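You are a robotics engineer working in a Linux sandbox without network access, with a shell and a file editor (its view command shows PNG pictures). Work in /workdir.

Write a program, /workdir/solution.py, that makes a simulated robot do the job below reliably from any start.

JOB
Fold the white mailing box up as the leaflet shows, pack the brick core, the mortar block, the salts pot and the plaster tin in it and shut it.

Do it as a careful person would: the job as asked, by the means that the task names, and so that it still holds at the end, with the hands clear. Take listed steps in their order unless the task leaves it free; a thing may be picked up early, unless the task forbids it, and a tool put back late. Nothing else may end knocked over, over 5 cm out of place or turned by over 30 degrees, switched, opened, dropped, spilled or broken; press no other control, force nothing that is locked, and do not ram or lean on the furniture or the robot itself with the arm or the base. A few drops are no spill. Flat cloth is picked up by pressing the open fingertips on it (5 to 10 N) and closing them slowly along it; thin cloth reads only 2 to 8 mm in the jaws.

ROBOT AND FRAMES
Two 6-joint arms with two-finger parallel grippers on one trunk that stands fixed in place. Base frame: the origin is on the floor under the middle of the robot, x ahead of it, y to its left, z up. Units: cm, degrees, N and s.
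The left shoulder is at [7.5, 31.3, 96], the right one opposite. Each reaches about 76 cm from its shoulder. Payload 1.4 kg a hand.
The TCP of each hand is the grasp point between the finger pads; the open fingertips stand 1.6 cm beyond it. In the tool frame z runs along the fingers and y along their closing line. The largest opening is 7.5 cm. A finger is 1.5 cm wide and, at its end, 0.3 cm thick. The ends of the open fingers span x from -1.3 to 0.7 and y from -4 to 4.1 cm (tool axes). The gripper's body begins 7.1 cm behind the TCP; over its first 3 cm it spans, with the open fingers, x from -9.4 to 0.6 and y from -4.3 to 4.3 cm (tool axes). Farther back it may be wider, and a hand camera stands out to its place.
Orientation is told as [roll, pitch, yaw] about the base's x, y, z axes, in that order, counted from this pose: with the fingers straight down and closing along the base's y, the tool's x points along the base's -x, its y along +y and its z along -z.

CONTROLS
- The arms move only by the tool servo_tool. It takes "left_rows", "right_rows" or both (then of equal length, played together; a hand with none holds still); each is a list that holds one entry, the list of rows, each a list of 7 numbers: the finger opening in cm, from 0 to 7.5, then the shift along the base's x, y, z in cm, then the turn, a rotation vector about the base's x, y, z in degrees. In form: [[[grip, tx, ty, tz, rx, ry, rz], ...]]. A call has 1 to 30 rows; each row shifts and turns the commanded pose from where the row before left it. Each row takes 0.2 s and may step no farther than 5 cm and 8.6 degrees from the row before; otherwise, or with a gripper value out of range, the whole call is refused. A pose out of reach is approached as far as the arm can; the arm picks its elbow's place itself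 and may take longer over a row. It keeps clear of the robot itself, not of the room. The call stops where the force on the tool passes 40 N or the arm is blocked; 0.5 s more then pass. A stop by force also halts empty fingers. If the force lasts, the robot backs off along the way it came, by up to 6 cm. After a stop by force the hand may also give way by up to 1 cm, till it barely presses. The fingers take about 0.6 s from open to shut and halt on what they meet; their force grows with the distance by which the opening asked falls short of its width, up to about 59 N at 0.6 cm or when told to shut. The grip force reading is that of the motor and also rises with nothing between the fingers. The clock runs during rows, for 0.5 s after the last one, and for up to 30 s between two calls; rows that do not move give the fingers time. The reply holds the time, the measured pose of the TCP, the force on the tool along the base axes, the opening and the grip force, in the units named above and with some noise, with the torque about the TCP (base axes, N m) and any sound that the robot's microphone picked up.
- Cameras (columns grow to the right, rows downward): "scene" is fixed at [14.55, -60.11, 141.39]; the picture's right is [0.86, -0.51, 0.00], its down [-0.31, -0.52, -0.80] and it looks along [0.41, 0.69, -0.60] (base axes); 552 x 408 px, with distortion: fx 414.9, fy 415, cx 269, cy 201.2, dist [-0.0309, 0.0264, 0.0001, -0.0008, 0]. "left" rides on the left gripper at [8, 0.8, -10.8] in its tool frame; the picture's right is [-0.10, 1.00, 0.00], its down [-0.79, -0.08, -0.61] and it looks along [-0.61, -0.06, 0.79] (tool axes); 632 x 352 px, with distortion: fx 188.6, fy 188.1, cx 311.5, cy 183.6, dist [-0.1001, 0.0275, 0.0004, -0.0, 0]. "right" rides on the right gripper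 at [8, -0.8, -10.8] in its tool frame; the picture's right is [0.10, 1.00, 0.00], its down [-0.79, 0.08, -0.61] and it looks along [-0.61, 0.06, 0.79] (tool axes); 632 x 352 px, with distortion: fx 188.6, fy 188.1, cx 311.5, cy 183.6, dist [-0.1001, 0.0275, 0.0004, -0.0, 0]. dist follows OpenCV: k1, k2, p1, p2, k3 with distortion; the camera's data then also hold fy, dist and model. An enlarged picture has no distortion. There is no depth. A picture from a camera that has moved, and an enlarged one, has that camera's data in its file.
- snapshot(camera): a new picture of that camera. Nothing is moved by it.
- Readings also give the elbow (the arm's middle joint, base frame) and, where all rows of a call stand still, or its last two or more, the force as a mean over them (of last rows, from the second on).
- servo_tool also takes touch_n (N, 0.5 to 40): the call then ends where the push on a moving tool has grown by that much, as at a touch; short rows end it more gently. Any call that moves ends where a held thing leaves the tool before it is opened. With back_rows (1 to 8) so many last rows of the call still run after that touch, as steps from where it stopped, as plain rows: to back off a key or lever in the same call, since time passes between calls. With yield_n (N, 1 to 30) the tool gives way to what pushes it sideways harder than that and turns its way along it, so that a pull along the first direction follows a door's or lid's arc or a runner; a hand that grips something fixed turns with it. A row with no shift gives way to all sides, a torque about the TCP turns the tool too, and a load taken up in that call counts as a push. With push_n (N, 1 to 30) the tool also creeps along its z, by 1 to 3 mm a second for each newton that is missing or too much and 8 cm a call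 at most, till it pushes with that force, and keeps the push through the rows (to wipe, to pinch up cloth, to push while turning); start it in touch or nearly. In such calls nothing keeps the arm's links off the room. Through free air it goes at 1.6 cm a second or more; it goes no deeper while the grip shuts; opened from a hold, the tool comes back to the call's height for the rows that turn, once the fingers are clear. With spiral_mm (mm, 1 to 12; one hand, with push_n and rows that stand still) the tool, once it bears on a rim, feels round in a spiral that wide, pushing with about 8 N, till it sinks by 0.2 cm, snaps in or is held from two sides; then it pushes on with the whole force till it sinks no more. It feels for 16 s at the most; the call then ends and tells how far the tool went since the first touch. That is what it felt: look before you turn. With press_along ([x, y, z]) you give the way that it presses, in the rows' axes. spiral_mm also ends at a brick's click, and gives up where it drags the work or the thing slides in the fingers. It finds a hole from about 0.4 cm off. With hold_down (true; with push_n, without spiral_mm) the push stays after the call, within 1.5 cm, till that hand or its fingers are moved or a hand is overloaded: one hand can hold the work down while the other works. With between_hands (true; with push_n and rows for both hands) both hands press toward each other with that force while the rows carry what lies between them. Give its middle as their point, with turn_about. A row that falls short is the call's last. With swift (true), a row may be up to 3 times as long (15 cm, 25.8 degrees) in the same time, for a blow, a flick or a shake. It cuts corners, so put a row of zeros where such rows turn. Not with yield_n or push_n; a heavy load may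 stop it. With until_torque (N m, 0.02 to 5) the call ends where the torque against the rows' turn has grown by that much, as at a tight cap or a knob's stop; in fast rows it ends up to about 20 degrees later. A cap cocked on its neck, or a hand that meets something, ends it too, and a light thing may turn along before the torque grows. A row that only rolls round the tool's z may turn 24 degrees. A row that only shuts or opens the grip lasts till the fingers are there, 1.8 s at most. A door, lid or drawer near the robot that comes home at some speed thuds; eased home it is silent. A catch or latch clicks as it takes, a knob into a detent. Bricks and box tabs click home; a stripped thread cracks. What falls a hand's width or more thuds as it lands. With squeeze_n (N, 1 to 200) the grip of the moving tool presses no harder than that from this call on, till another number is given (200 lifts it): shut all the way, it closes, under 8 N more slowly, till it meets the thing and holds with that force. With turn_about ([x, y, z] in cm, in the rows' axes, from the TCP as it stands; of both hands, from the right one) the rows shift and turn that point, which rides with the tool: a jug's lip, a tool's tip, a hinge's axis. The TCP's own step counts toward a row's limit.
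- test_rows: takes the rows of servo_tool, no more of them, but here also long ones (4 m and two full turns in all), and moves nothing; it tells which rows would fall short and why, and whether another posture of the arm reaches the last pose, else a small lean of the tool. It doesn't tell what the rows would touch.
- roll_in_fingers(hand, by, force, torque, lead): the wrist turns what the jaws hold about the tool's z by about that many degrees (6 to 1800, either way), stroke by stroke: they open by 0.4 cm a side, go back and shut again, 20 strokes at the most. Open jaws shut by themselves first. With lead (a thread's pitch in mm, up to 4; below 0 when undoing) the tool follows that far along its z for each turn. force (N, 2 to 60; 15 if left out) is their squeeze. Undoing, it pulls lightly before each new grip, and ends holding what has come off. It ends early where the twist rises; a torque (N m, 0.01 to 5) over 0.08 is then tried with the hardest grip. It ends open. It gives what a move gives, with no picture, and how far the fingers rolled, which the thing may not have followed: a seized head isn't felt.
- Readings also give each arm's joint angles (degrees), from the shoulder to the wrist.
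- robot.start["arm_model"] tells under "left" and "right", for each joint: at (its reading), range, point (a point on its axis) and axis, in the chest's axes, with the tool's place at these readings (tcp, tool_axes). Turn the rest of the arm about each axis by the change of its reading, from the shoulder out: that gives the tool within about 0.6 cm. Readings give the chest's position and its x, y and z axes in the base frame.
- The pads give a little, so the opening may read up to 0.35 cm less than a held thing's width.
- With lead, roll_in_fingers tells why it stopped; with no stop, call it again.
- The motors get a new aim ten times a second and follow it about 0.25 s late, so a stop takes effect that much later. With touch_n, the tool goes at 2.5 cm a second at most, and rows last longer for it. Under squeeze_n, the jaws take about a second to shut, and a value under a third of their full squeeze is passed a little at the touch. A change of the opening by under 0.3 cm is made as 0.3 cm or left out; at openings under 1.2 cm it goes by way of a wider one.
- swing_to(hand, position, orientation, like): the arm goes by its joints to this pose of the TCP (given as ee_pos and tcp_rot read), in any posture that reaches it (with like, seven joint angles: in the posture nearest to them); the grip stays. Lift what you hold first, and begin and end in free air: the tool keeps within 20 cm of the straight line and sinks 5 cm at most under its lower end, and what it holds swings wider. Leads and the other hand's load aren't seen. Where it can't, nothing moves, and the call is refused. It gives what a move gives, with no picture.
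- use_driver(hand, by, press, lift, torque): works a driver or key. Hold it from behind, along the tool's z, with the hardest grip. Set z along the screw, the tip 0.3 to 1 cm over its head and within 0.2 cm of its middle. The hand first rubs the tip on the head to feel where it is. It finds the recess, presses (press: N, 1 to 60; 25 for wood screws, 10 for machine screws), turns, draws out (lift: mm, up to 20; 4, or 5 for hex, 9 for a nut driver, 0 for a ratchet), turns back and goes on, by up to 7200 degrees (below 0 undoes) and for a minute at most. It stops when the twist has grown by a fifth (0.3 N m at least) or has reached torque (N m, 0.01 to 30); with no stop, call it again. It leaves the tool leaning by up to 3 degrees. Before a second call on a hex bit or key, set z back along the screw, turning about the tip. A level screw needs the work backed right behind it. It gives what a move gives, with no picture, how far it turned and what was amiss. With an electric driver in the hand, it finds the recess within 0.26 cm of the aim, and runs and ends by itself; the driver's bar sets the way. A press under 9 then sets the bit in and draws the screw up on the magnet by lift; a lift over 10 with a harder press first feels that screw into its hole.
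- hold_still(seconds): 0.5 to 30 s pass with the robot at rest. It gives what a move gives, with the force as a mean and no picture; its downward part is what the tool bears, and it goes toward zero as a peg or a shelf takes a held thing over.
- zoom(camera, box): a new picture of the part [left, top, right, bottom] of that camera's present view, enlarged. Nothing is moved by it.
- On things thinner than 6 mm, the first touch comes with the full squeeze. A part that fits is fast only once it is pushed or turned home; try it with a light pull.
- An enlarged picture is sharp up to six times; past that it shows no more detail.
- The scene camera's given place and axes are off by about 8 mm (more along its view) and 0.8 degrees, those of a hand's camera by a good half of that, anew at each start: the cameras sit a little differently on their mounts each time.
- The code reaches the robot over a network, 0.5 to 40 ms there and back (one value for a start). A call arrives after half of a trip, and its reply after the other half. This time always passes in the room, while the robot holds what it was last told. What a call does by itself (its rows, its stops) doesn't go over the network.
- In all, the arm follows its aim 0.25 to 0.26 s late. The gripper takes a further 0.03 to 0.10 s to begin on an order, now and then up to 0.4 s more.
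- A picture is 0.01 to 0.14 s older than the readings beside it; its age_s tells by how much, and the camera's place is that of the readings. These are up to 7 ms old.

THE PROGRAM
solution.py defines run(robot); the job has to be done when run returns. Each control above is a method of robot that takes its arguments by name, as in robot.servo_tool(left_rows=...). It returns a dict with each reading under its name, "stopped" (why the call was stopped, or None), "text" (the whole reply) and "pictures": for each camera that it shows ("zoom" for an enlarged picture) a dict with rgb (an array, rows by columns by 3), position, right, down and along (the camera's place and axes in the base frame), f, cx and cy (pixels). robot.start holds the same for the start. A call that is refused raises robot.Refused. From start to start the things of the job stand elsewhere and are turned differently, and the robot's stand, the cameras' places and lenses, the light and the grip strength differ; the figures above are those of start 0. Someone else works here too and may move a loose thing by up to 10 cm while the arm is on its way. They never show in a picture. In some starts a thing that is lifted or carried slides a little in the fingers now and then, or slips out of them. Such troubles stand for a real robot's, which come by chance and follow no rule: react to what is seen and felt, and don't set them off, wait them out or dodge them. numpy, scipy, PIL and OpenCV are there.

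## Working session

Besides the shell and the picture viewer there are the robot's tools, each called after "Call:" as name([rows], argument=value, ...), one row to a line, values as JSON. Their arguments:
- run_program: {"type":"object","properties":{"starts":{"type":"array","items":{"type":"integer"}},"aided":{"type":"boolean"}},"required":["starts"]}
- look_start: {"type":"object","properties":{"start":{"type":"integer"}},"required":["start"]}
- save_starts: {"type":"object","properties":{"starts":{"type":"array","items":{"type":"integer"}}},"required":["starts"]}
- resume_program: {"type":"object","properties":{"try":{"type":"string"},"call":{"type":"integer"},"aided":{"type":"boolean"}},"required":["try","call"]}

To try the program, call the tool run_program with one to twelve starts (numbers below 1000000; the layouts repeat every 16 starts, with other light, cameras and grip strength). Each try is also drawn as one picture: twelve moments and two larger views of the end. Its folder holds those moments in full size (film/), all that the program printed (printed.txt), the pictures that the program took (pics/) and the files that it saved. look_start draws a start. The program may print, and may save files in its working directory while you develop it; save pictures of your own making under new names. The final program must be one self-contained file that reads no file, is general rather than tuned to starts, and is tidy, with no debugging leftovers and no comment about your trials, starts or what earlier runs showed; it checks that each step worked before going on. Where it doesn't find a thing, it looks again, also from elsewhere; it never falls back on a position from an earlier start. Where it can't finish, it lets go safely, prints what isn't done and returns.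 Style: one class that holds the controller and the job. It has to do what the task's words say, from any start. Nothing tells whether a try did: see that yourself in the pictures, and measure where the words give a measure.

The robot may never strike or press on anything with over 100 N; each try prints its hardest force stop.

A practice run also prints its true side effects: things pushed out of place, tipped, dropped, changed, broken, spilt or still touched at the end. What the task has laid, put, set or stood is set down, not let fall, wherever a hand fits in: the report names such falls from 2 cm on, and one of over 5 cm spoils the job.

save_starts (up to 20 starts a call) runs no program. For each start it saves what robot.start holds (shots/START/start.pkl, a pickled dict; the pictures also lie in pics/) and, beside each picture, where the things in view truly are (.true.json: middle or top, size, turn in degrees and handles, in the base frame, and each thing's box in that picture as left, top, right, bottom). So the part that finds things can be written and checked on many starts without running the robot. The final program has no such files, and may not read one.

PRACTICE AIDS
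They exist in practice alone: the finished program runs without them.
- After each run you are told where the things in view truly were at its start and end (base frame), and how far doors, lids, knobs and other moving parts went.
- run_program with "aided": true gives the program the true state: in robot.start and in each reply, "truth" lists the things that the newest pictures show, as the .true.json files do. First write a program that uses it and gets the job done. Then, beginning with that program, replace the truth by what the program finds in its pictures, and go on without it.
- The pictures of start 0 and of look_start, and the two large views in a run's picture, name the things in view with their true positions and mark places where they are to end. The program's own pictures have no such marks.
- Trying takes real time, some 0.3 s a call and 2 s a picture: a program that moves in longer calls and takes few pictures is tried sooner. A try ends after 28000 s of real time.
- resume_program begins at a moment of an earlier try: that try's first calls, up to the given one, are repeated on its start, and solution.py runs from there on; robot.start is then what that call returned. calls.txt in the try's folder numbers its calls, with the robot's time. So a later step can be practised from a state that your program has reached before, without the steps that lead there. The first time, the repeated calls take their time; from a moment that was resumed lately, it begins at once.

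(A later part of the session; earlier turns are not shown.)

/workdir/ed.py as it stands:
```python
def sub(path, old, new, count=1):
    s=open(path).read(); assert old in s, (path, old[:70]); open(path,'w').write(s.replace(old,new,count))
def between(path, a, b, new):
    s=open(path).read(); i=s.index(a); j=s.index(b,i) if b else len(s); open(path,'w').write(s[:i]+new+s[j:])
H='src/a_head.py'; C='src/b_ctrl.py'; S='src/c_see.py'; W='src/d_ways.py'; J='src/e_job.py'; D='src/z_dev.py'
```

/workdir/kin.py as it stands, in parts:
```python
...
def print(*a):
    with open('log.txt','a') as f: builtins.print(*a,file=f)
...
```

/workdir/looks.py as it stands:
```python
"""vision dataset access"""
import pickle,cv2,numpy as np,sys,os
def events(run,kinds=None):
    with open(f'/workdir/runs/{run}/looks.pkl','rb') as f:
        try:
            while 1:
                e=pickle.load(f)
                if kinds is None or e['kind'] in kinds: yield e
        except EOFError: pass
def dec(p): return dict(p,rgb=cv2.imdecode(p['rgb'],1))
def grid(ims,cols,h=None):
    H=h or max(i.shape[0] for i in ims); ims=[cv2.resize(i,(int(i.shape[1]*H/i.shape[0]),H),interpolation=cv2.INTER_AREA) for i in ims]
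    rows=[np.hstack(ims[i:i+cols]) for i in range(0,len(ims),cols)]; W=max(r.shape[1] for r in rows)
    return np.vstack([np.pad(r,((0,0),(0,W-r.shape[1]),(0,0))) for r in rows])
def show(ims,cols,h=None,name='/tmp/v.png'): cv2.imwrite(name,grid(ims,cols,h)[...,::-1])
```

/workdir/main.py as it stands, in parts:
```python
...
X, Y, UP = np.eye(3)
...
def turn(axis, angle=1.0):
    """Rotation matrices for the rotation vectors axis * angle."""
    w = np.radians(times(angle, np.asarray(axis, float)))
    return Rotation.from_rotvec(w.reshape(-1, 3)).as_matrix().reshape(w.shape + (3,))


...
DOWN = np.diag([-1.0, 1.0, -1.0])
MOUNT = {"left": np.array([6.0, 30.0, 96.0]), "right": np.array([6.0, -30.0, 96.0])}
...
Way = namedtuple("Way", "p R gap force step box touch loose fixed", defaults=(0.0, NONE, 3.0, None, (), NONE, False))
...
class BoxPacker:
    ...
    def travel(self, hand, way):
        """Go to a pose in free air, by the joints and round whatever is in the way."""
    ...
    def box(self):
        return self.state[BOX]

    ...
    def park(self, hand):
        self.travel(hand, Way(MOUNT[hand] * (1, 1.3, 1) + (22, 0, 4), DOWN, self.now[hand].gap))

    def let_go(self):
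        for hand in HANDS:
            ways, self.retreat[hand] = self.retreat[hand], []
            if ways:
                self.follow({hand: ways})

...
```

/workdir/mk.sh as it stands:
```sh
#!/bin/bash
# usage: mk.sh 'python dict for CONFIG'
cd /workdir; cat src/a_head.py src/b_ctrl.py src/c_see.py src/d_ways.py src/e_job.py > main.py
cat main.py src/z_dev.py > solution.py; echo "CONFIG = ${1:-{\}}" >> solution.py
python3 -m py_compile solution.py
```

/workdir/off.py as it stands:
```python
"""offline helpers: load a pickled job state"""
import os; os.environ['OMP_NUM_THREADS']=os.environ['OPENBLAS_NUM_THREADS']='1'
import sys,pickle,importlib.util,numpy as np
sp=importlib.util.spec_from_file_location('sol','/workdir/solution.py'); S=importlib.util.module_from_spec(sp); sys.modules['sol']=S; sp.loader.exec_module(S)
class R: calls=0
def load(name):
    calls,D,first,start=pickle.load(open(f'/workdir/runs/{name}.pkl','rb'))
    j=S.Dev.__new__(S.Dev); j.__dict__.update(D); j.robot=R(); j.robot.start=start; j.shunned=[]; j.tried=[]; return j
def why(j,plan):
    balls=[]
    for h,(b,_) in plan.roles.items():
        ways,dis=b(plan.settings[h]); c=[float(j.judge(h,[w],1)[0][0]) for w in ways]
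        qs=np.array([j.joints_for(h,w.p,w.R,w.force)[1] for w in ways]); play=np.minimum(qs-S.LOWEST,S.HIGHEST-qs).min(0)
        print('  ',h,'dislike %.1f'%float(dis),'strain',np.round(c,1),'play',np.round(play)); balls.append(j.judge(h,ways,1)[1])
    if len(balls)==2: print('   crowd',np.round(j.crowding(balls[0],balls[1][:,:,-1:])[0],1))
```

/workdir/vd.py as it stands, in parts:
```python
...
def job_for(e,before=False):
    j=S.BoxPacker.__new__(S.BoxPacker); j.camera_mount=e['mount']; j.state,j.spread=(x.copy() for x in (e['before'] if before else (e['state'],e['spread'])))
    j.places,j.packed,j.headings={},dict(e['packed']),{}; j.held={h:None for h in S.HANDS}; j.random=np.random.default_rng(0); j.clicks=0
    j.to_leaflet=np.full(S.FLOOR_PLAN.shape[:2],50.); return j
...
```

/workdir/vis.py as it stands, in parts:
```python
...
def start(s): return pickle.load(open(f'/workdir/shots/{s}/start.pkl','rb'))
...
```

View /tmp/v.png

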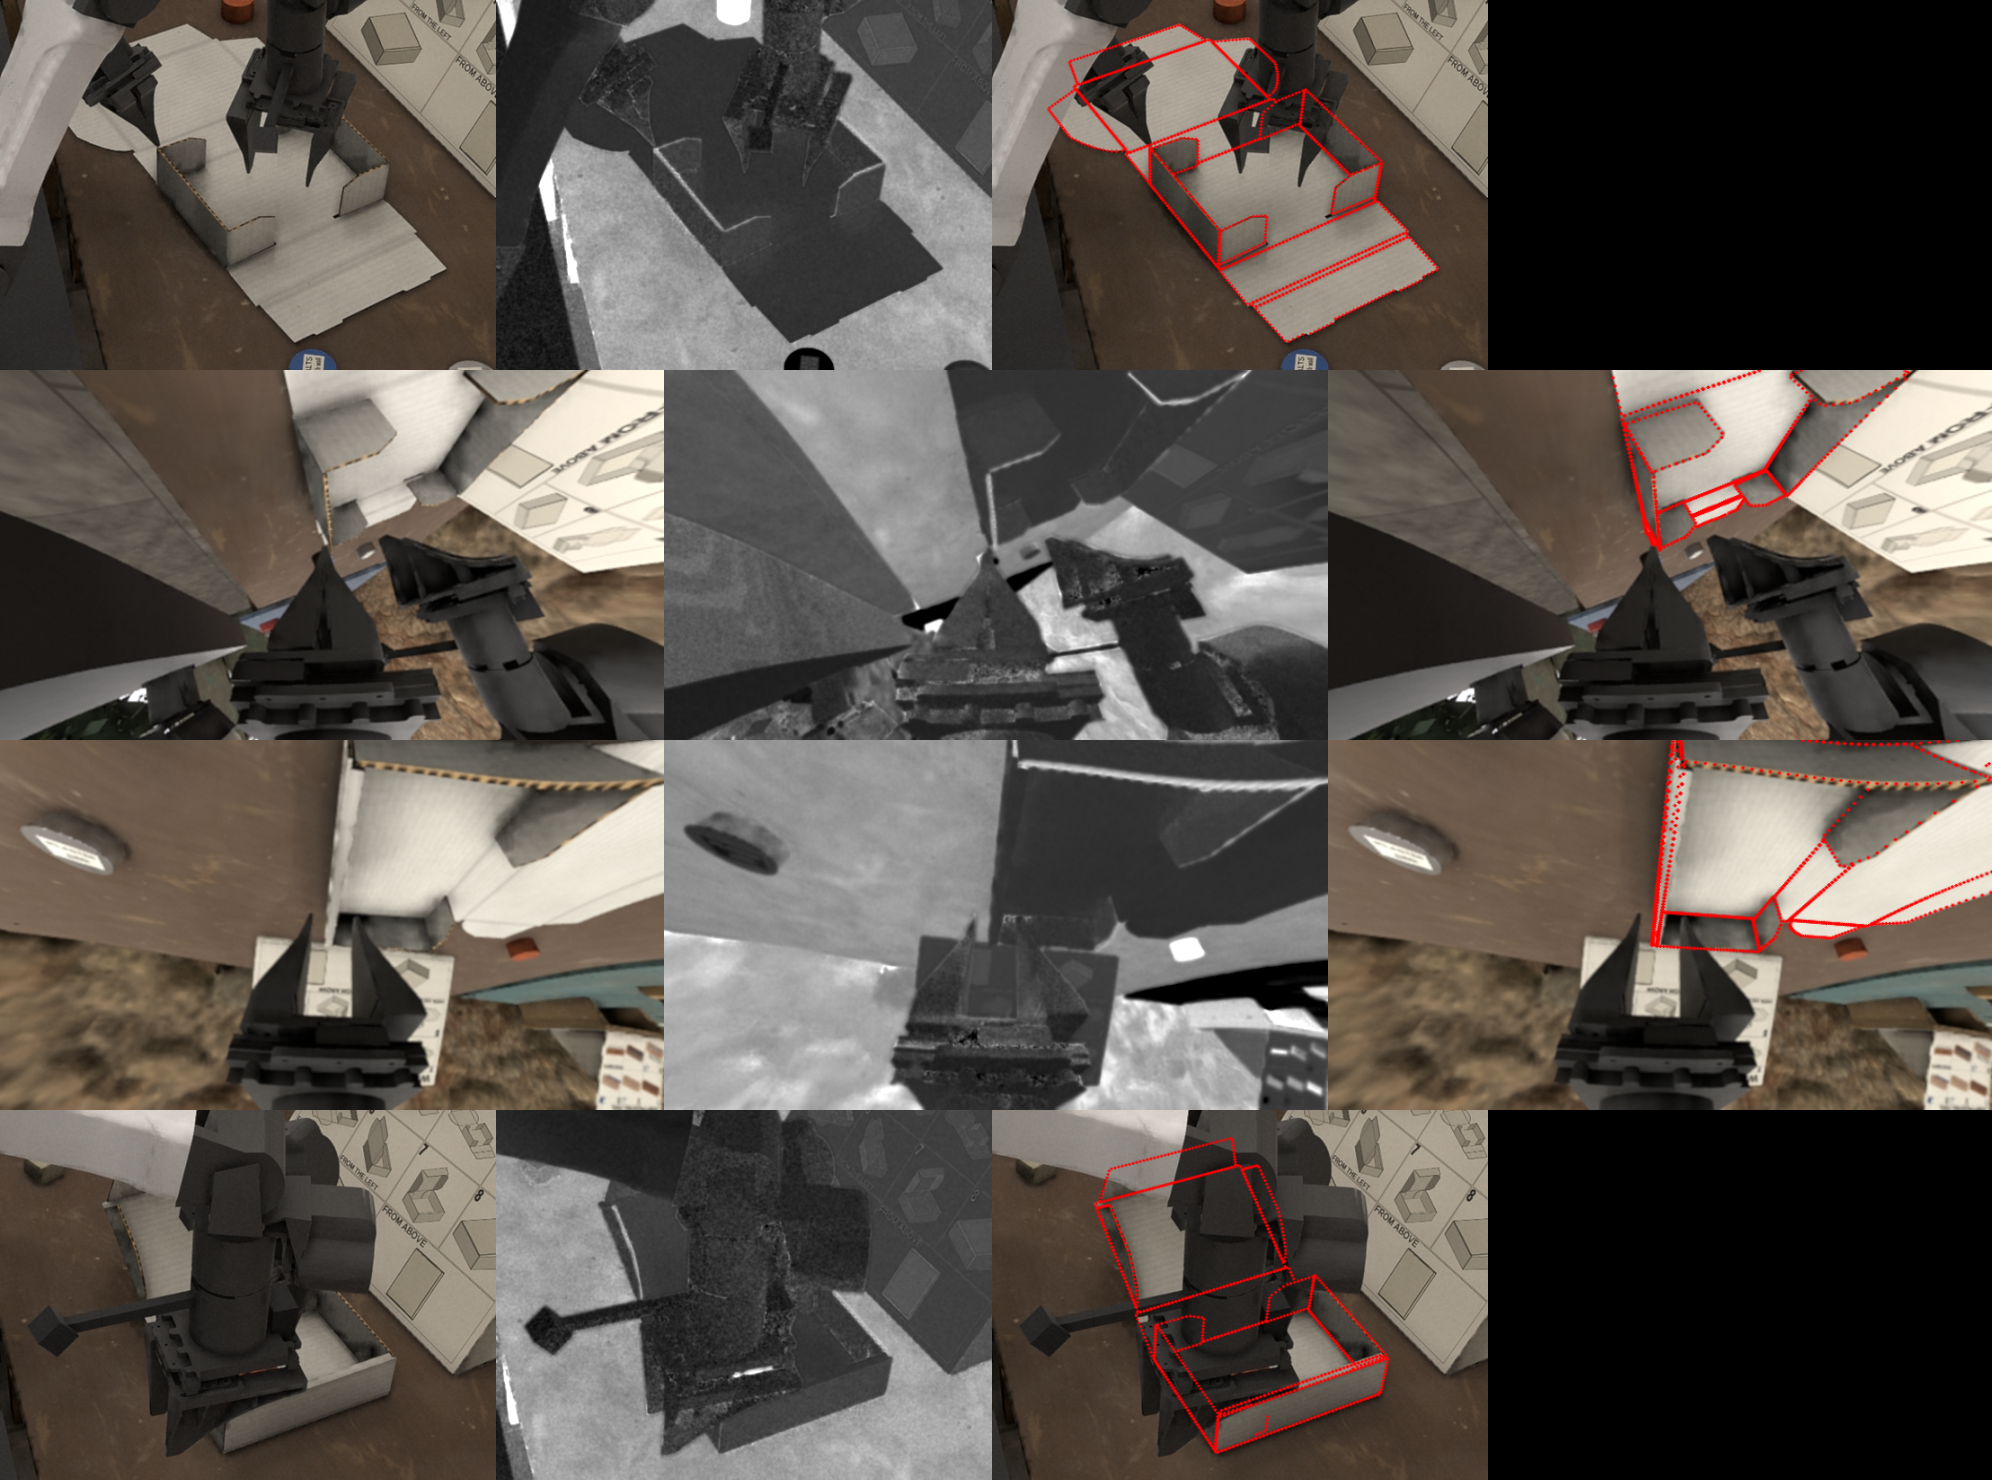

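```bash
cd /workdir
cat > /tmp/s.py <<'E'
from vd import *
# leaflet geometry: rectify hand + scene pictures on the table plane
ims=[]
for r in ['066_start51','066_start57','066_start62']:
    E=list(events(r,['things','look'])); e=[x for x in E if x['kind']=='things'][0]; j=job_for(e)
    print(r,j.box[:6],[ (k,np.round(t['centre'],1)) for k,t in e['truth'].items() if k not in S.PART])
    p=dec(e['pictures'][-1]); ims.append(cv2.resize(p['rgb'],None,fx=1.5,fy=1.5))
show(ims,2)
E
python3 /tmp/s.py; python3 - <<'E'
import json
print(open('/workdir/shots/0/'+[f for f in __import__('os').listdir('/workdir/shots/0') if 'true' in f][0]).read()[:200]) if any('true' in f for f in __import__('os').listdir('/workdir/shots/0')) else print(__import__('os').listdir('/workdir/shots/0'),__import__('os').listdir('/workdir/shots'))
E
```

```text
['start.pkl', 'pics'] ['3', '8', '5', '9', '2', '11', '13', '6', '14', '7', '0', '10', '15', '12', '4', '1']Traceback (most recent call last):
  File "/tmp/s.py", line 6, in <module>
    print(r,j.box[:6],[ (k,np.round(t['centre'],1)) for k,t in e['truth'].items() if k not in S.PART])
                                    ~^^^^^^^^^^
KeyError: 'centre'
```

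View /tmp/v.png

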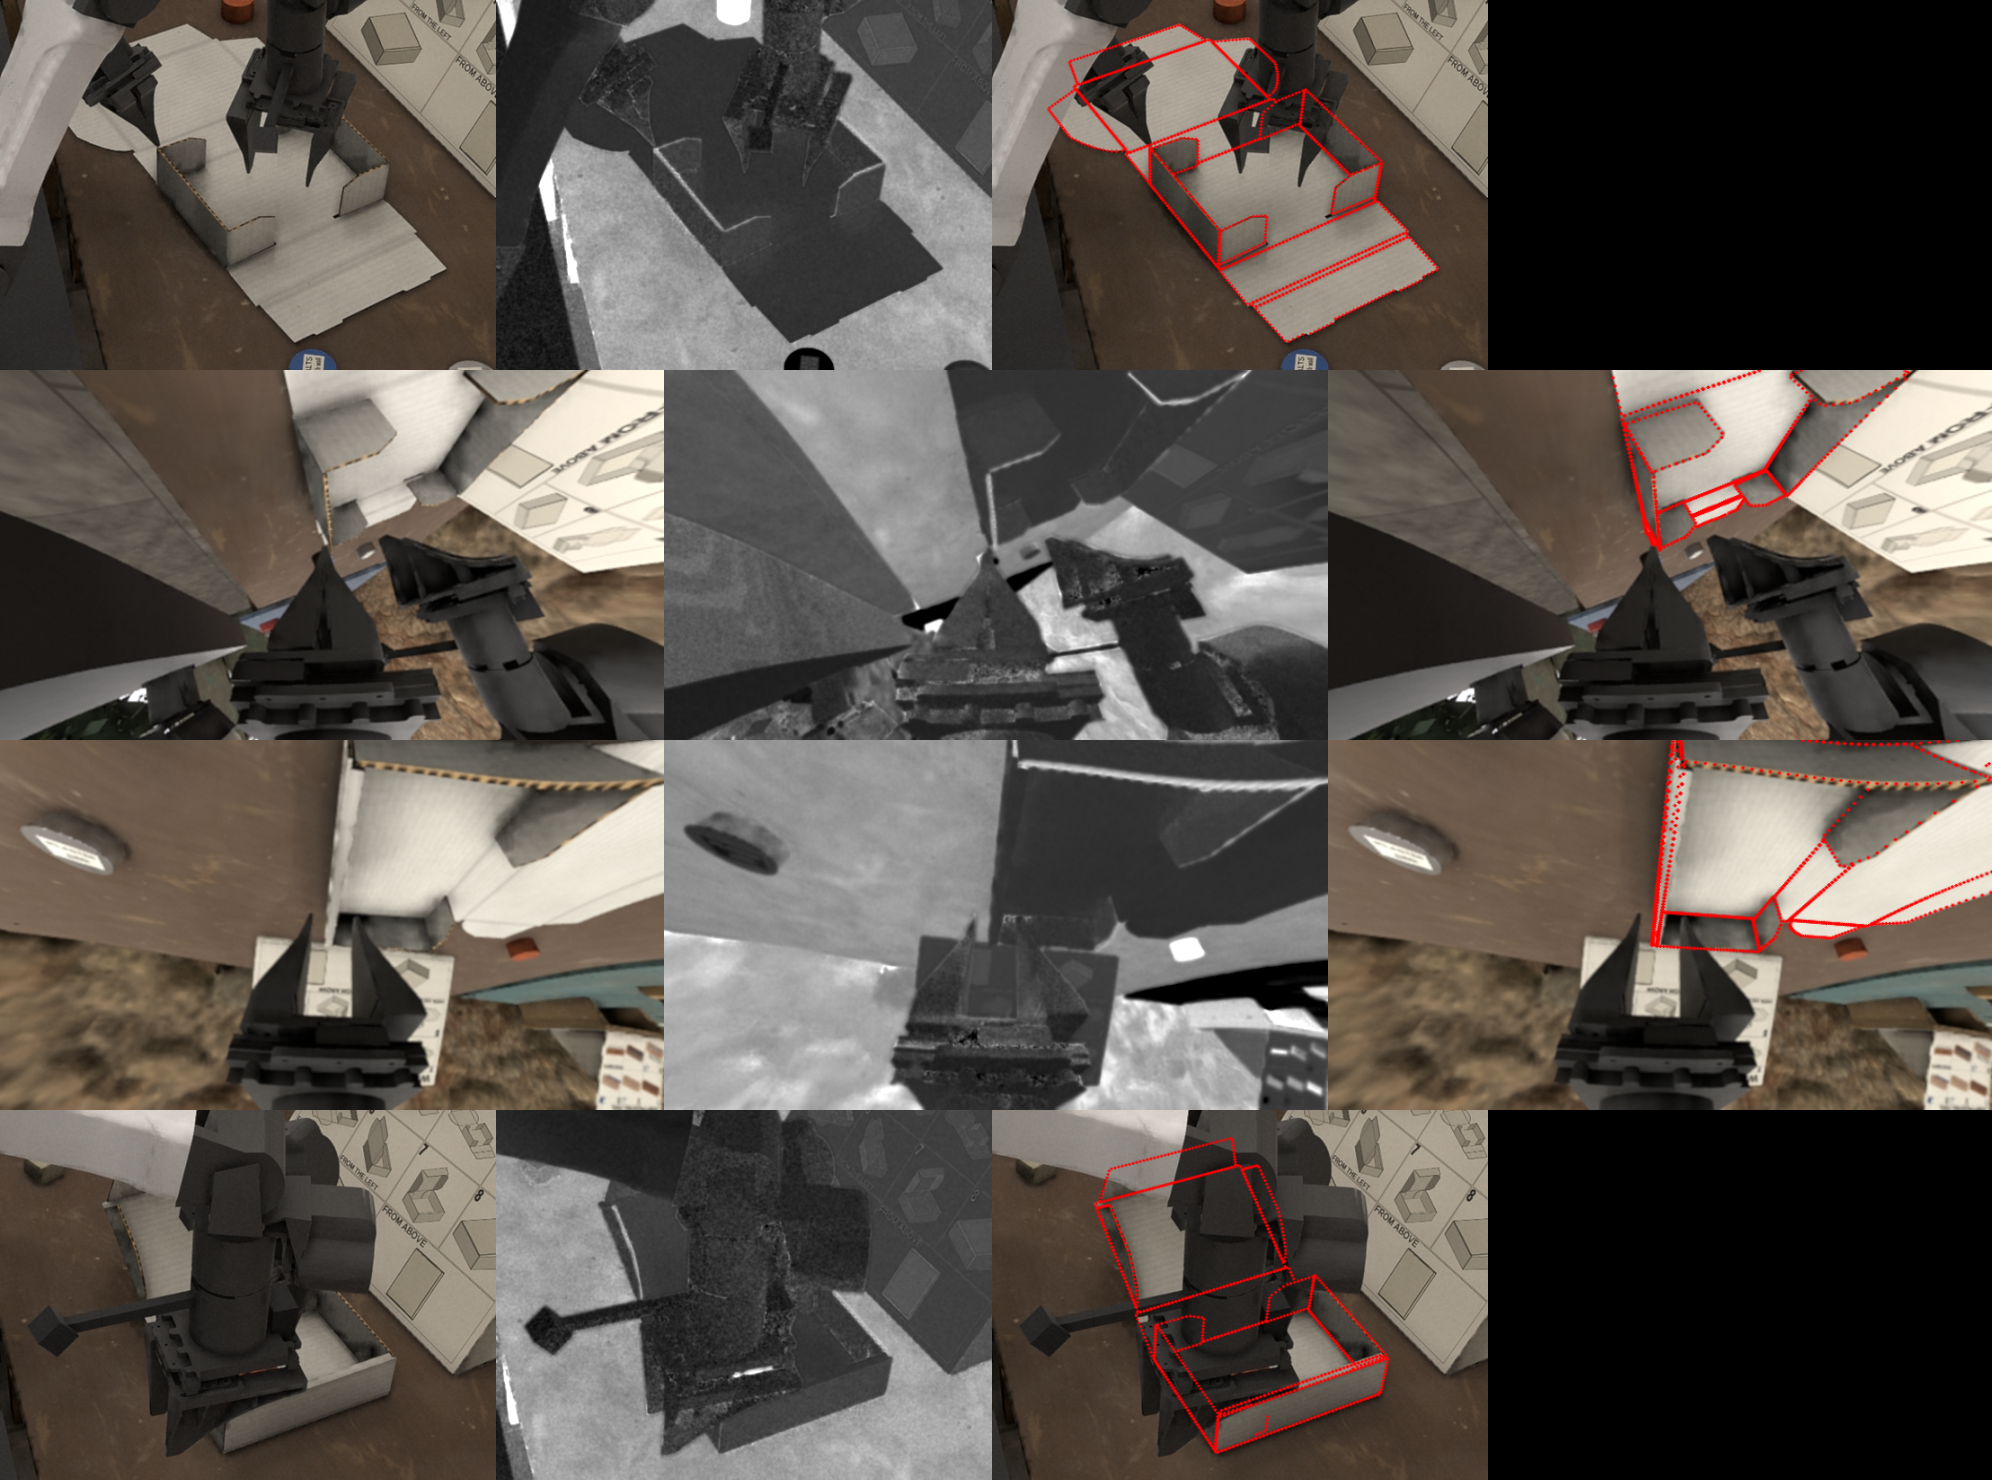

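```bash
cd /workdir && python3 - <<'E'
from ed import *
between(J,"    def park(","    def let_go(",'''    def park(self, hand):
        """Take the arm aside, and farther if it is the one that stands in front of the scene camera."""
        side = np.sign(MOUNT[hand][1])
        R = turn(UP, side * (75 if side * self.robot.start["pictures"]["scene"]["position"][1] > 0 else 22))
        self.travel(hand, Way(MOUNT[hand] + R @ (23, 0, 4), R @ DOWN, self.now[hand].gap))

''')
E
./mk.sh "{'until':1}"
```

```text
(no output)
```

Call:
run_program(starts=[64,65,66,67,68,69,71,73,74,75,78,79], aided=true)

```text
start 64: the program ran to its end; ended at 59 s after 35 calls; force stops 0; side effects: none; picture: runs/067_start64/film.png
truly, at the start (base frame, cm): white mailing box middle [47.0, 8.0, 74.1], turned 15.0 degrees; brick core middle [72.1, 39.1, 75.4], turned 20.0 degrees; white mailing box inside top [46.9, 8.2, 74.3], turned 15.0 degrees; mortar block middle [63.8, 52.3, 75.4], turned -166.0 degrees; salts pot middle [64.5, -23.9, 75.5], turned 43.0 degrees; plaster tin middle [45.7, -28.1, 75.3], turned 17.0 degrees; white mailing box left front ear middle [37.2, -5.2, 74.1], turned to -0.0 degrees (shut 90.0, open 0.0); white mailing box left side middle [34.5, 4.7, 74.1], turned to 0.0 degrees (shut 90.0, open 0.0); white mailing box wall top middle [50.5, -5.0, 74.1], turned to -0.0 degrees (shut 90.0, open 0.0); white mailing box front wall middle [49.7, -2.0, 74.1], turned to -0.0 degrees (shut 90.0, open 0.0); white mailing box inner wall middle [51.3, -7.9, 74.1], turned to -0.0 degrees (shut 90.0, open 0.0); white mailing box lid flap middle [39.2, 36.8, 74.1], turned to 0.0 degrees (shut 90.0, open 0.0); white mailing box left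 back ear middle [31.8, 14.6, 74.1], turned to 0.0 degrees (shut 90.0, open 0.0); white mailing box back wall middle [44.2, 18.1, 74.1], turned to -0.0 degrees (shut 90.0, open 0.0); white mailing box lid middle [41.7, 27.7, 74.1], turned to 0.0 degrees (shut 90.0, open 0.0); white mailing box left lid wing middle [30.2, 24.9, 74.1], turned to 0.0 degrees (shut 90.0, open 0.0)
truly, at the end (base frame, cm): white mailing box middle [47.0, 8.0, 74.1], turned 15.0 degrees; brick core middle [72.1, 39.1, 75.4], turned 20.0 degrees; white mailing box inside top [46.9, 8.2, 74.3], turned 15.0 degrees; mortar block middle [63.8, 52.3, 75.4], turned -166.0 degrees; salts pot middle [64.5, -23.9, 75.5], turned 43.0 degrees; plaster tin middle [45.7, -28.1, 75.3], turned 17.0 degrees; white mailing box lid flap middle [39.2, 36.8, 74.1], turned to 0.0 degrees (shut 90.0, open 0.0); white mailing box left lid wing middle [30.2, 24.9, 74.1], turned to 0.0 degrees (shut 90.0, open 0.0); white mailing box left front ear middle [37.2, -5.2, 74.1], turned to -0.0 degrees (shut 90.0, open 0.0)
truly, parts that move: white mailing box left front ear turns from 90 (shut) to 0 (open) degrees: -0 at the start, -0 to -0 on the way, -0 at the end; white mailing box left side turns from 90 (shut) to 0 (open) degrees: 0 at the start, 0 to 0 on the way, 0 at the end; white mailing box wall top turns from 90 (shut) to 0 (open) degrees: -0 at the start, -0 to -0 on the way, -0 at the end; white mailing box front wall turns from 90 (shut) to 0 (open) degrees: -0 at the start, -0 to -0 on the way, -0 at the end; white mailing box inner wall turns from 90 (shut) to 0 (open) degrees: -0 at the start, -0 to -0 on the way, -0 at the end; white mailing box lid flap turns from 90 (shut) to 0 (open)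 degrees: 0 at the start, 0 to 0 on the way, 0 at the end; white mailing box left back ear turns from 90 (shut) to 0 (open) degrees: 0 at the start, 0 to 0 on the way, 0 at the end; white mailing box back wall turns from 90 (shut) to 0 (open) degrees: -0 at the start, -0 to -0 on the way, -0 at the end

start 65: the program ran to its end; ended at 58 s after 35 calls; force stops 0; side effects: none; picture: runs/067_start65/film.png
truly, at the start (base frame, cm): white mailing box middle [43.1, -2.1, 74.1], turned 24.0 degrees; brick core middle [45.5, 30.0, 75.4], turned -48.0 degrees; white mailing box inside top [43.0, -1.9, 74.3], turned 24.0 degrees; mortar block middle [50.8, 41.9, 75.4], turned 145.0 degrees; salts pot middle [40.0, -48.0, 75.5], turned 76.0 degrees; plaster tin middle [30.7, -33.3, 75.3], turned 85.0 degrees; white mailing box left front ear middle [35.4, -16.7, 74.1], turned to -0.0 degrees (shut 90.0, open 0.0); white mailing box left side middle [31.3, -7.3, 74.1], turned to 0.0 degrees (shut 90.0, open 0.0); white mailing box front wall middle [47.3, -11.6, 74.1], turned to -0.0 degrees (shut 90.0, open 0.0); white mailing box wall top middle [48.6, -14.5, 74.1], turned to -0.0 degrees (shut 90.0, open 0.0); white mailing box inner wall middle [49.8, -17.3, 74.1], turned to -0.0 degrees (shut 90.0, open 0.0); white mailing box lid middle [34.9, 16.5, 74.1], turned to -0.0 degrees (shut 90.0, open 0.0); white mailing box left lid wing middle [24.0, 12.0, 74.1], turned to 0.0 degrees (shut 90.0, open 0.0); white mailing box back wall middle [38.9, 7.4, 74.1], turned to -0.0 degrees (shut 90.0, open 0.0); white mailing box lid flap middle [31.1, 25.1, 74.1], turned to 0.0 degrees (shut 90.0, open 0.0); white mailing box left back ear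 middle [27.2, 2.1, 74.1], turned to 0.0 degrees (shut 90.0, open 0.0)
truly, at the end (base frame, cm): white mailing box middle [43.1, -2.1, 74.1], turned 24.0 degrees; brick core middle [45.5, 30.0, 75.4], turned -48.0 degrees; white mailing box inside top [43.0, -1.9, 74.3], turned 24.0 degrees; mortar block middle [50.8, 41.9, 75.4], turned 145.0 degrees; salts pot middle [40.0, -48.0, 75.5], turned 76.0 degrees; plaster tin middle [30.7, -33.3, 75.3], turned 85.0 degrees; white mailing box lid flap middle [31.1, 25.1, 74.1], turned to 0.0 degrees (shut 90.0, open 0.0); white mailing box lid middle [34.9, 16.5, 74.1], turned to -0.0 degrees (shut 90.0, open 0.0); white mailing box right lid wing middle [45.6, 21.6, 74.1], turned to 0.0 degrees (shut 90.0, open 0.0); white mailing box left lid wing middle [24.0, 12.0, 74.1], turned to 0.0 degrees (shut 90.0, open 0.0); white mailing box back wall middle [38.9, 7.4, 74.1], turned to -0.0 degrees (shut 90.0, open 0.0); white mailing box right back ear middle [50.8, 12.5, 74.1], turned to 0.0 degrees (shut 90.0, open 0.0); white mailing box left back ear middle [27.2, 2.1, 74.1], turned to 0.0 degrees (shut 90.0, open 0.0)
truly, parts that move: white mailing box left front ear turns from 90 (shut) to 0 (open) degrees: -0 at the start, -0 to -0 on the way, -0 at the end; white mailing box left side turns from 90 (shut) to 0 (open) degrees: 0 at the start, 0 to 0 on the way, 0 at the end; white mailing box front wall turns from 90 (shut) to 0 (open) degrees: -0 at the start, -0 to -0 on the way, -0 at the end; white mailing box wall top turns from 90 (shut) to 0 (open) degrees: -0 at the start, -0 to -0 on the way, -0 at the end; white mailing box inner wall turns from 90 (shut) to 0 (open) degrees: -0 at the start, -0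 to -0 on the way, -0 at the end; white mailing box lid turns from 90 (shut) to 0 (open) degrees: -0 at the start, -0 to -0 on the way, -0 at the end; white mailing box left lid wing turns from 90 (shut) to 0 (open) degrees: 0 at the start, 0 to 0 on the way, 0 at the end; white mailing box back wall turns from 90 (shut) to 0 (open) degrees: -0 at the start, -0 to -0 on the way, -0 at the end

start 66: the program ran to its end; ended at 60 s after 36 calls; force stops 0; side effects: none; picture: runs/067_start66/film.png
truly, at the start (base frame, cm): white mailing box middle [35.6, -2.5, 74.1], turned 28.0 degrees; brick core middle [35.5, 33.4, 75.4], turned 151.0 degrees; white mailing box inside top [35.5, -2.4, 74.3], turned 28.0 degrees; mortar block middle [44.8, 26.2, 75.4], turned -169.0 degrees; salts pot middle [28.4, -32.4, 75.5], turned 156.0 degrees; plaster tin middle [46.7, -45.4, 75.3], turned 50.0 degrees; white mailing box back wall middle [30.6, 6.6, 74.1], turned to -0.0 degrees (shut 90.0, open 0.0); white mailing box left front ear middle [29.1, -17.7, 74.1], turned to -0.0 degrees (shut 90.0, open 0.0); white mailing box wall top middle [42.0, -14.4, 74.1], turned to -0.0 degrees (shut 90.0, open 0.0); white mailing box inner wall middle [43.5, -17.1, 74.1], turned to -0.0 degrees (shut 90.0, open 0.0); white mailing box front wall middle [40.5, -11.7, 74.1], turned to -0.0 degrees (shut 90.0, open 0.0); white mailing box lid middle [25.9, 15.3, 74.1], turned to -0.0 degrees (shut 90.0, open 0.0); white mailing box right back ear middle [42.1, 12.6, 74.1], turned to 0.0 degrees (shut 90.0, open 0.0); white mailing box right lid wing middle [36.1, 21.2, 74.1], turned to 0.0 degrees (shut 90.0, open 0.0); white mailing box left side middle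 [24.2, -8.7, 74.1], turned to 0.0 degrees (shut 90.0, open 0.0); white mailing box right side middle [46.9, 3.6, 74.1], turned to -0.0 degrees (shut 90.0, open 0.0)
truly, at the end (base frame, cm): white mailing box middle [35.9, -2.8, 74.2], turned 28.0 degrees; brick core middle [35.5, 33.4, 75.4], turned 151.0 degrees; white mailing box inside top [35.8, -2.6, 74.3], turned 28.0 degrees; mortar block middle [44.8, 26.2, 75.4], turned -169.0 degrees; salts pot middle [28.4, -32.4, 75.5], turned 156.0 degrees; plaster tin middle [46.7, -45.4, 75.3], turned 50.0 degrees; white mailing box lid flap middle [22.1, 23.6, 74.1], turned to 0.0 degrees (shut 90.0, open 0.0); white mailing box right lid wing middle [36.8, 21.0, 74.2], turned to 0.0 degrees (shut 90.0, open 0.0); white mailing box lid middle [26.5, 15.2, 74.1], turned to 0.0 degrees (shut 90.0, open 0.0); white mailing box right back ear middle [42.6, 12.3, 74.2], turned to 0.0 degrees (shut 90.0, open 0.0); white mailing box left lid wing middle [15.9, 10.1, 74.2], turned to 0.0 degrees (shut 90.0, open 0.0); white mailing box back wall middle [31.1, 6.5, 74.2], turned to -0.0 degrees (shut 90.0, open 0.0)
truly, parts that move: white mailing box back wall turns from 90 (shut) to 0 (open) degrees: -0 at the start, -0 to -0 on the way, -0 at the end; white mailing box left front ear turns from 90 (shut) to 0 (open) degrees: -0 at the start, -0 to -0 on the way, 0 at the end; white mailing box wall top turns from 90 (shut) to 0 (open) degrees: -0 at the start, -0 to -0 on the way, -0 at the end; white mailing box inner wall turns from 90 (shut) to 0 (open) degrees: -0 at the start, -0 to -0 on the way, -0 at the end; white mailing box front wall turns from 90 (shut) to 0 (open) degrees: -0 at the start, -0 to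 -0 on the way, 0 at the end; white mailing box lid turns from 90 (shut) to 0 (open) degrees: -0 at the start, -0 to -0 on the way, 0 at the end; white mailing box right back ear turns from 90 (shut) to 0 (open) degrees: 0 at the start, 0 to 0 on the way, 0 at the end; white mailing box right lid wing turns from 90 (shut) to 0 (open) degrees: 0 at the start, 0 to 0 on the way, 0 at the end

start 67: the program ran to its end; ended at 56 s after 35 calls; force stops 0; side effects: none; picture: runs/067_start67/film.png
truly, at the start (base frame, cm): white mailing box middle [50.1, 3.3, 74.1], turned -29.0 degrees; brick core middle [59.4, 38.1, 75.4], turned -84.0 degrees; white mailing box inside top [50.2, 3.5, 74.3], turned -29.0 degrees; mortar block middle [35.7, 22.5, 75.4], turned 105.0 degrees; salts pot middle [38.7, -24.9, 75.5], turned -95.0 degrees; plaster tin middle [62.0, -42.4, 75.3], turned -1.0 degrees; white mailing box left side middle [38.9, 9.7, 74.1], turned to 0.0 degrees (shut 90.0, open 0.0); white mailing box inner wall middle [42.0, -11.1, 74.1], turned to -0.0 degrees (shut 90.0, open 0.0); white mailing box left back ear middle [43.9, 18.6, 74.1], turned to 0.0 degrees (shut 90.0, open 0.0); white mailing box wall top middle [43.5, -8.4, 74.1], turned to -0.0 degrees (shut 90.0, open 0.0); white mailing box front wall middle [45.0, -5.7, 74.1], turned to -0.0 degrees (shut 90.0, open 0.0); white mailing box left front ear middle [33.9, 0.8, 74.1], turned to -0.0 degrees (shut 90.0, open 0.0); white mailing box left lid wing middle [50.0, 27.1, 74.1], turned to 0.0 degrees (shut 90.0, open 0.0); white mailing box back wall middle [55.3, 12.4, 74.1], turned to -0.0 degrees (shut 90.0, open 0.0); white mailing box right front ear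 middle [56.3, -11.9, 74.1], turned to -0.0 degrees (shut 90.0, open 0.0); white mailing box lid middle [60.1, 21.0, 74.1], turned to 0.0 degrees (shut 90.0, open 0.0)
truly, at the end (base frame, cm): white mailing box middle [50.1, 3.3, 74.1], turned -29.0 degrees; brick core middle [59.4, 38.1, 75.4], turned -84.0 degrees; white mailing box inside top [50.2, 3.5, 74.3], turned -29.0 degrees; mortar block middle [35.7, 22.5, 75.4], turned 105.0 degrees; salts pot middle [38.7, -24.9, 75.5], turned -95.0 degrees; plaster tin middle [62.0, -42.4, 75.3], turned -1.0 degrees; white mailing box inner wall middle [42.0, -11.1, 74.1], turned to -0.0 degrees (shut 90.0, open 0.0); white mailing box wall top middle [43.5, -8.4, 74.1], turned to -0.0 degrees (shut 90.0, open 0.0); white mailing box front wall middle [45.0, -5.7, 74.1], turned to -0.0 degrees (shut 90.0, open 0.0)
truly, parts that move: white mailing box left side turns from 90 (shut) to 0 (open) degrees: 0 at the start, 0 to 0 on the way, 0 at the end; white mailing box inner wall turns from 90 (shut) to 0 (open) degrees: -0 at the start, -0 to -0 on the way, -0 at the end; white mailing box left back ear turns from 90 (shut) to 0 (open) degrees: 0 at the start, 0 to 0 on the way, 0 at the end; white mailing box wall top turns from 90 (shut) to 0 (open) degrees: -0 at the start, -0 to -0 on the way, -0 at the end; white mailing box front wall turns from 90 (shut) to 0 (open) degrees: -0 at the start, -0 to -0 on the way, -0 at the end; white mailing box left front ear turns from 90 (shut) to 0 (open) degrees: -0 at the start, -0 to -0 on the way, -0 at the end; white mailing box left lid wing turns from 90 (shut) to 0 (open) degrees: 0 at the start, 0 to 0 on the way, 0 at the end; white mailing box back wall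 turns from 90 (shut) to 0 (open) degrees: -0 at the start, -0 to -0 on the way, -0 at the end

start 68: the program ran to its end; ended at 59 s after 36 calls; force stops 0; side effects: none; picture: runs/067_start68/film.png
truly, at the start (base frame, cm): white mailing box middle [38.9, 5.5, 74.1], turned -15.0 degrees; brick core middle [36.5, 40.1, 75.4], turned 109.0 degrees; white mailing box inside top [38.9, 5.7, 74.3], turned -15.0 degrees; mortar block middle [25.4, 44.5, 75.4], turned -167.0 degrees; salts pot middle [56.5, -30.1, 75.5], turned -125.0 degrees; plaster tin middle [38.5, -29.1, 75.3], turned -86.0 degrees; white mailing box left front ear middle [23.8, -1.2, 74.1], turned to -0.0 degrees (shut 90.0, open 0.0); white mailing box wall top middle [35.5, -7.6, 74.1], turned to -0.0 degrees (shut 90.0, open 0.0); white mailing box front wall middle [36.3, -4.6, 74.1], turned to -0.0 degrees (shut 90.0, open 0.0); white mailing box inner wall middle [34.7, -10.5, 74.1], turned to -0.0 degrees (shut 90.0, open 0.0); white mailing box left side middle [26.4, 8.7, 74.1], turned to 0.0 degrees (shut 90.0, open 0.0); white mailing box left back ear middle [29.0, 18.7, 74.1], turned to 0.0 degrees (shut 90.0, open 0.0); white mailing box left lid wing middle [32.6, 28.5, 74.1], turned to 0.0 degrees (shut 90.0, open 0.0); white mailing box back wall middle [41.5, 15.6, 74.1], turned to -0.0 degrees (shut 90.0, open 0.0); white mailing box lid middle [44.0, 25.2, 74.1], turned to 0.0 degrees (shut 90.0, open 0.0); white mailing box right front ear middle [48.8, -7.7, 74.1], turned to -0.0 degrees (shut 90.0, open 0.0)
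truly, at the end (base frame, cm): white mailing box middle [38.9, 5.5, 74.1], turned -15.0 degrees; brick core middle [36.5, 40.1, 75.4], turned 109.0 degrees; white mailing box inside top [38.9, 5.7, 74.3], turned -15.0 degrees; mortar block middle [25.4, 44.5, 75.4], turned -167.0 degrees; salts pot middle [56.5, -30.1, 75.5], turned -125.0 degrees; plaster tin middle [38.5, -29.1, 75.3], turned -86.0 degrees; white mailing box left lid wing middle [32.6, 28.5, 74.1], turned to 0.0 degrees (shut 90.0, open 0.0); white mailing box lid flap middle [46.4, 34.3, 74.1], turned to 0.0 degrees (shut 90.0, open 0.0); white mailing box left back ear middle [29.0, 18.7, 74.1], turned to 0.0 degrees (shut 90.0, open 0.0); white mailing box lid middle [44.0, 25.2, 74.1], turned to 0.0 degrees (shut 90.0, open 0.0); white mailing box back wall middle [41.5, 15.6, 74.1], turned to -0.0 degrees (shut 90.0, open 0.0); white mailing box left side middle [26.4, 8.7, 74.1], turned to 0.0 degrees (shut 90.0, open 0.0); white mailing box right lid wing middle [55.5, 22.5, 74.1], turned to 0.0 degrees (shut 90.0, open 0.0)
truly, parts that move: white mailing box left front ear turns from 90 (shut) to 0 (open) degrees: -0 at the start, -0 to -0 on the way, -0 at the end; white mailing box wall top turns from 90 (shut) to 0 (open) degrees: -0 at the start, -0 to -0 on the way, -0 at the end; white mailing box front wall turns from 90 (shut) to 0 (open) degrees: -0 at the start, -0 to -0 on the way, -0 at the end; white mailing box inner wall turns from 90 (shut) to 0 (open) degrees: -0 at the start, -0 to -0 on the way, -0 at the end; white mailing box left side turns from 90 (shut) to 0 (open) degrees: 0 at the start, 0 to 0 on the way, 0 at the end; white mailing box left back ear turns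 from 90 (shut) to 0 (open) degrees: 0 at the start, 0 to 0 on the way, 0 at the end; white mailing box left lid wing turns from 90 (shut) to 0 (open) degrees: 0 at the start, 0 to 0 on the way, 0 at the end; white mailing box back wall turns from 90 (shut) to 0 (open) degrees: -0 at the start, -0 to -0 on the way, -0 at the end

start 69: the program ran to its end; ended at 57 s after 36 calls; force stops 0; side effects: none; picture: runs/067_start69/film.png
truly, at the start (base frame, cm): white mailing box middle [52.8, 8.9, 74.1], turned 19.0 degrees; brick core middle [49.1, 48.3, 75.4], turned 93.0 degrees; white mailing box inside top [52.8, 9.0, 74.3], turned 19.0 degrees; mortar block middle [69.9, 46.2, 75.4], turned 148.0 degrees; salts pot middle [68.3, -27.4, 75.5], turned -77.0 degrees; plaster tin middle [52.6, -27.5, 75.3], turned 103.0 degrees; white mailing box left back ear middle [37.3, 14.3, 74.1], turned to 0.0 degrees (shut 90.0, open 0.0); white mailing box left lid wing middle [34.9, 24.5, 74.1], turned to 0.0 degrees (shut 90.0, open 0.0); white mailing box left front ear middle [44.0, -5.1, 74.1], turned to -0.0 degrees (shut 90.0, open 0.0); white mailing box lid middle [46.1, 28.1, 74.1], turned to 0.0 degrees (shut 90.0, open 0.0); white mailing box back wall middle [49.4, 18.7, 74.1], turned to -0.0 degrees (shut 90.0, open 0.0); white mailing box left side middle [40.6, 4.6, 74.1], turned to 0.0 degrees (shut 90.0, open 0.0); white mailing box lid flap middle [43.0, 37.0, 74.1], turned to 0.0 degrees (shut 90.0, open 0.0); white mailing box front wall middle [56.2, -1.0, 74.1], turned to -0.0 degrees (shut 90.0, open 0.0); white mailing box wall top middle [57.3, -3.9, 74.1], turned to -0.0 degrees (shut 90.0, open 0.0); white mailing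 box inner wall middle [58.3, -6.8, 74.1], turned to -0.0 degrees (shut 90.0, open 0.0)
truly, at the end (base frame, cm): white mailing box middle [52.8, 8.9, 74.1], turned 19.0 degrees; brick core middle [49.1, 48.3, 75.4], turned 93.0 degrees; white mailing box inside top [52.8, 9.0, 74.3], turned 19.0 degrees; mortar block middle [69.9, 46.2, 75.4], turned 148.0 degrees; salts pot middle [68.3, -27.4, 75.5], turned -77.0 degrees; plaster tin middle [52.6, -27.5, 75.3], turned 103.0 degrees; white mailing box lid flap middle [43.0, 37.0, 74.1], turned to 0.0 degrees (shut 90.0, open 0.0); white mailing box left lid wing middle [34.9, 24.5, 74.1], turned to 0.0 degrees (shut 90.0, open 0.0)
truly, parts that move: white mailing box left back ear turns from 90 (shut) to 0 (open) degrees: 0 at the start, 0 to 0 on the way, 0 at the end; white mailing box left lid wing turns from 90 (shut) to 0 (open) degrees: 0 at the start, 0 to 0 on the way, 0 at the end; white mailing box left front ear turns from 90 (shut) to 0 (open) degrees: -0 at the start, -0 to -0 on the way, -0 at the end; white mailing box lid turns from 90 (shut) to 0 (open) degrees: 0 at the start, 0 to 0 on the way, 0 at the end; white mailing box back wall turns from 90 (shut) to 0 (open) degrees: -0 at the start, -0 to -0 on the way, -0 at the end; white mailing box left side turns from 90 (shut) to 0 (open) degrees: 0 at the start, 0 to 0 on the way, 0 at the end; white mailing box lid flap turns from 90 (shut) to 0 (open) degrees: 0 at the start, 0 to 0 on the way, 0 at the end; white mailing box front wall turns from 90 (shut) to 0 (open) degrees: -0 at the start, -0 to -0 on the way, -0 at the end

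start 71: the program ran to its end; ended at 54 s after 35 calls; force stops 0; side effects: none; picture: runs/067_start71/film.png
truly, at the start (base frame, cm): white mailing box middle [39.1, 1.2, 74.1], turned -4.0 degrees; brick core middle [49.7, 40.2, 75.4], turned -180.0 degrees; white mailing box inside top [39.1, 1.4, 74.3], turned -4.0 degrees; mortar block middle [50.3, 50.4, 75.4], turned 10.0 degrees; salts pot middle [42.3, -36.2, 75.5], turned -155.0 degrees; plaster tin middle [35.8, -25.7, 75.3], turned 140.0 degrees; white mailing box wall top middle [38.1, -12.3, 74.1], turned to -0.0 degrees (shut 90.0, open 0.0); white mailing box left front ear middle [25.5, -8.1, 74.1], turned to -0.0 degrees (shut 90.0, open 0.0); white mailing box front wall middle [38.3, -9.2, 74.1], turned to -0.0 degrees (shut 90.0, open 0.0); white mailing box inner wall middle [37.9, -15.3, 74.1], turned to -0.0 degrees (shut 90.0, open 0.0); white mailing box left side middle [26.2, 2.1, 74.1], turned to 0.0 degrees (shut 90.0, open 0.0); white mailing box right front ear middle [51.2, -9.9, 74.1], turned to -0.0 degrees (shut 90.0, open 0.0); white mailing box right side middle [52.0, 0.3, 74.1], turned to 0.0 degrees (shut 90.0, open 0.0); white mailing box left back ear middle [26.9, 12.3, 74.1], turned to 0.0 degrees (shut 90.0, open 0.0); white mailing box lid flap middle [41.2, 30.9, 74.1], turned to 0.0 degrees (shut 90.0, open 0.0); white mailing box back wall middle [39.8, 11.6, 74.1], turned to -0.0 degrees (shut 90.0, open 0.0)
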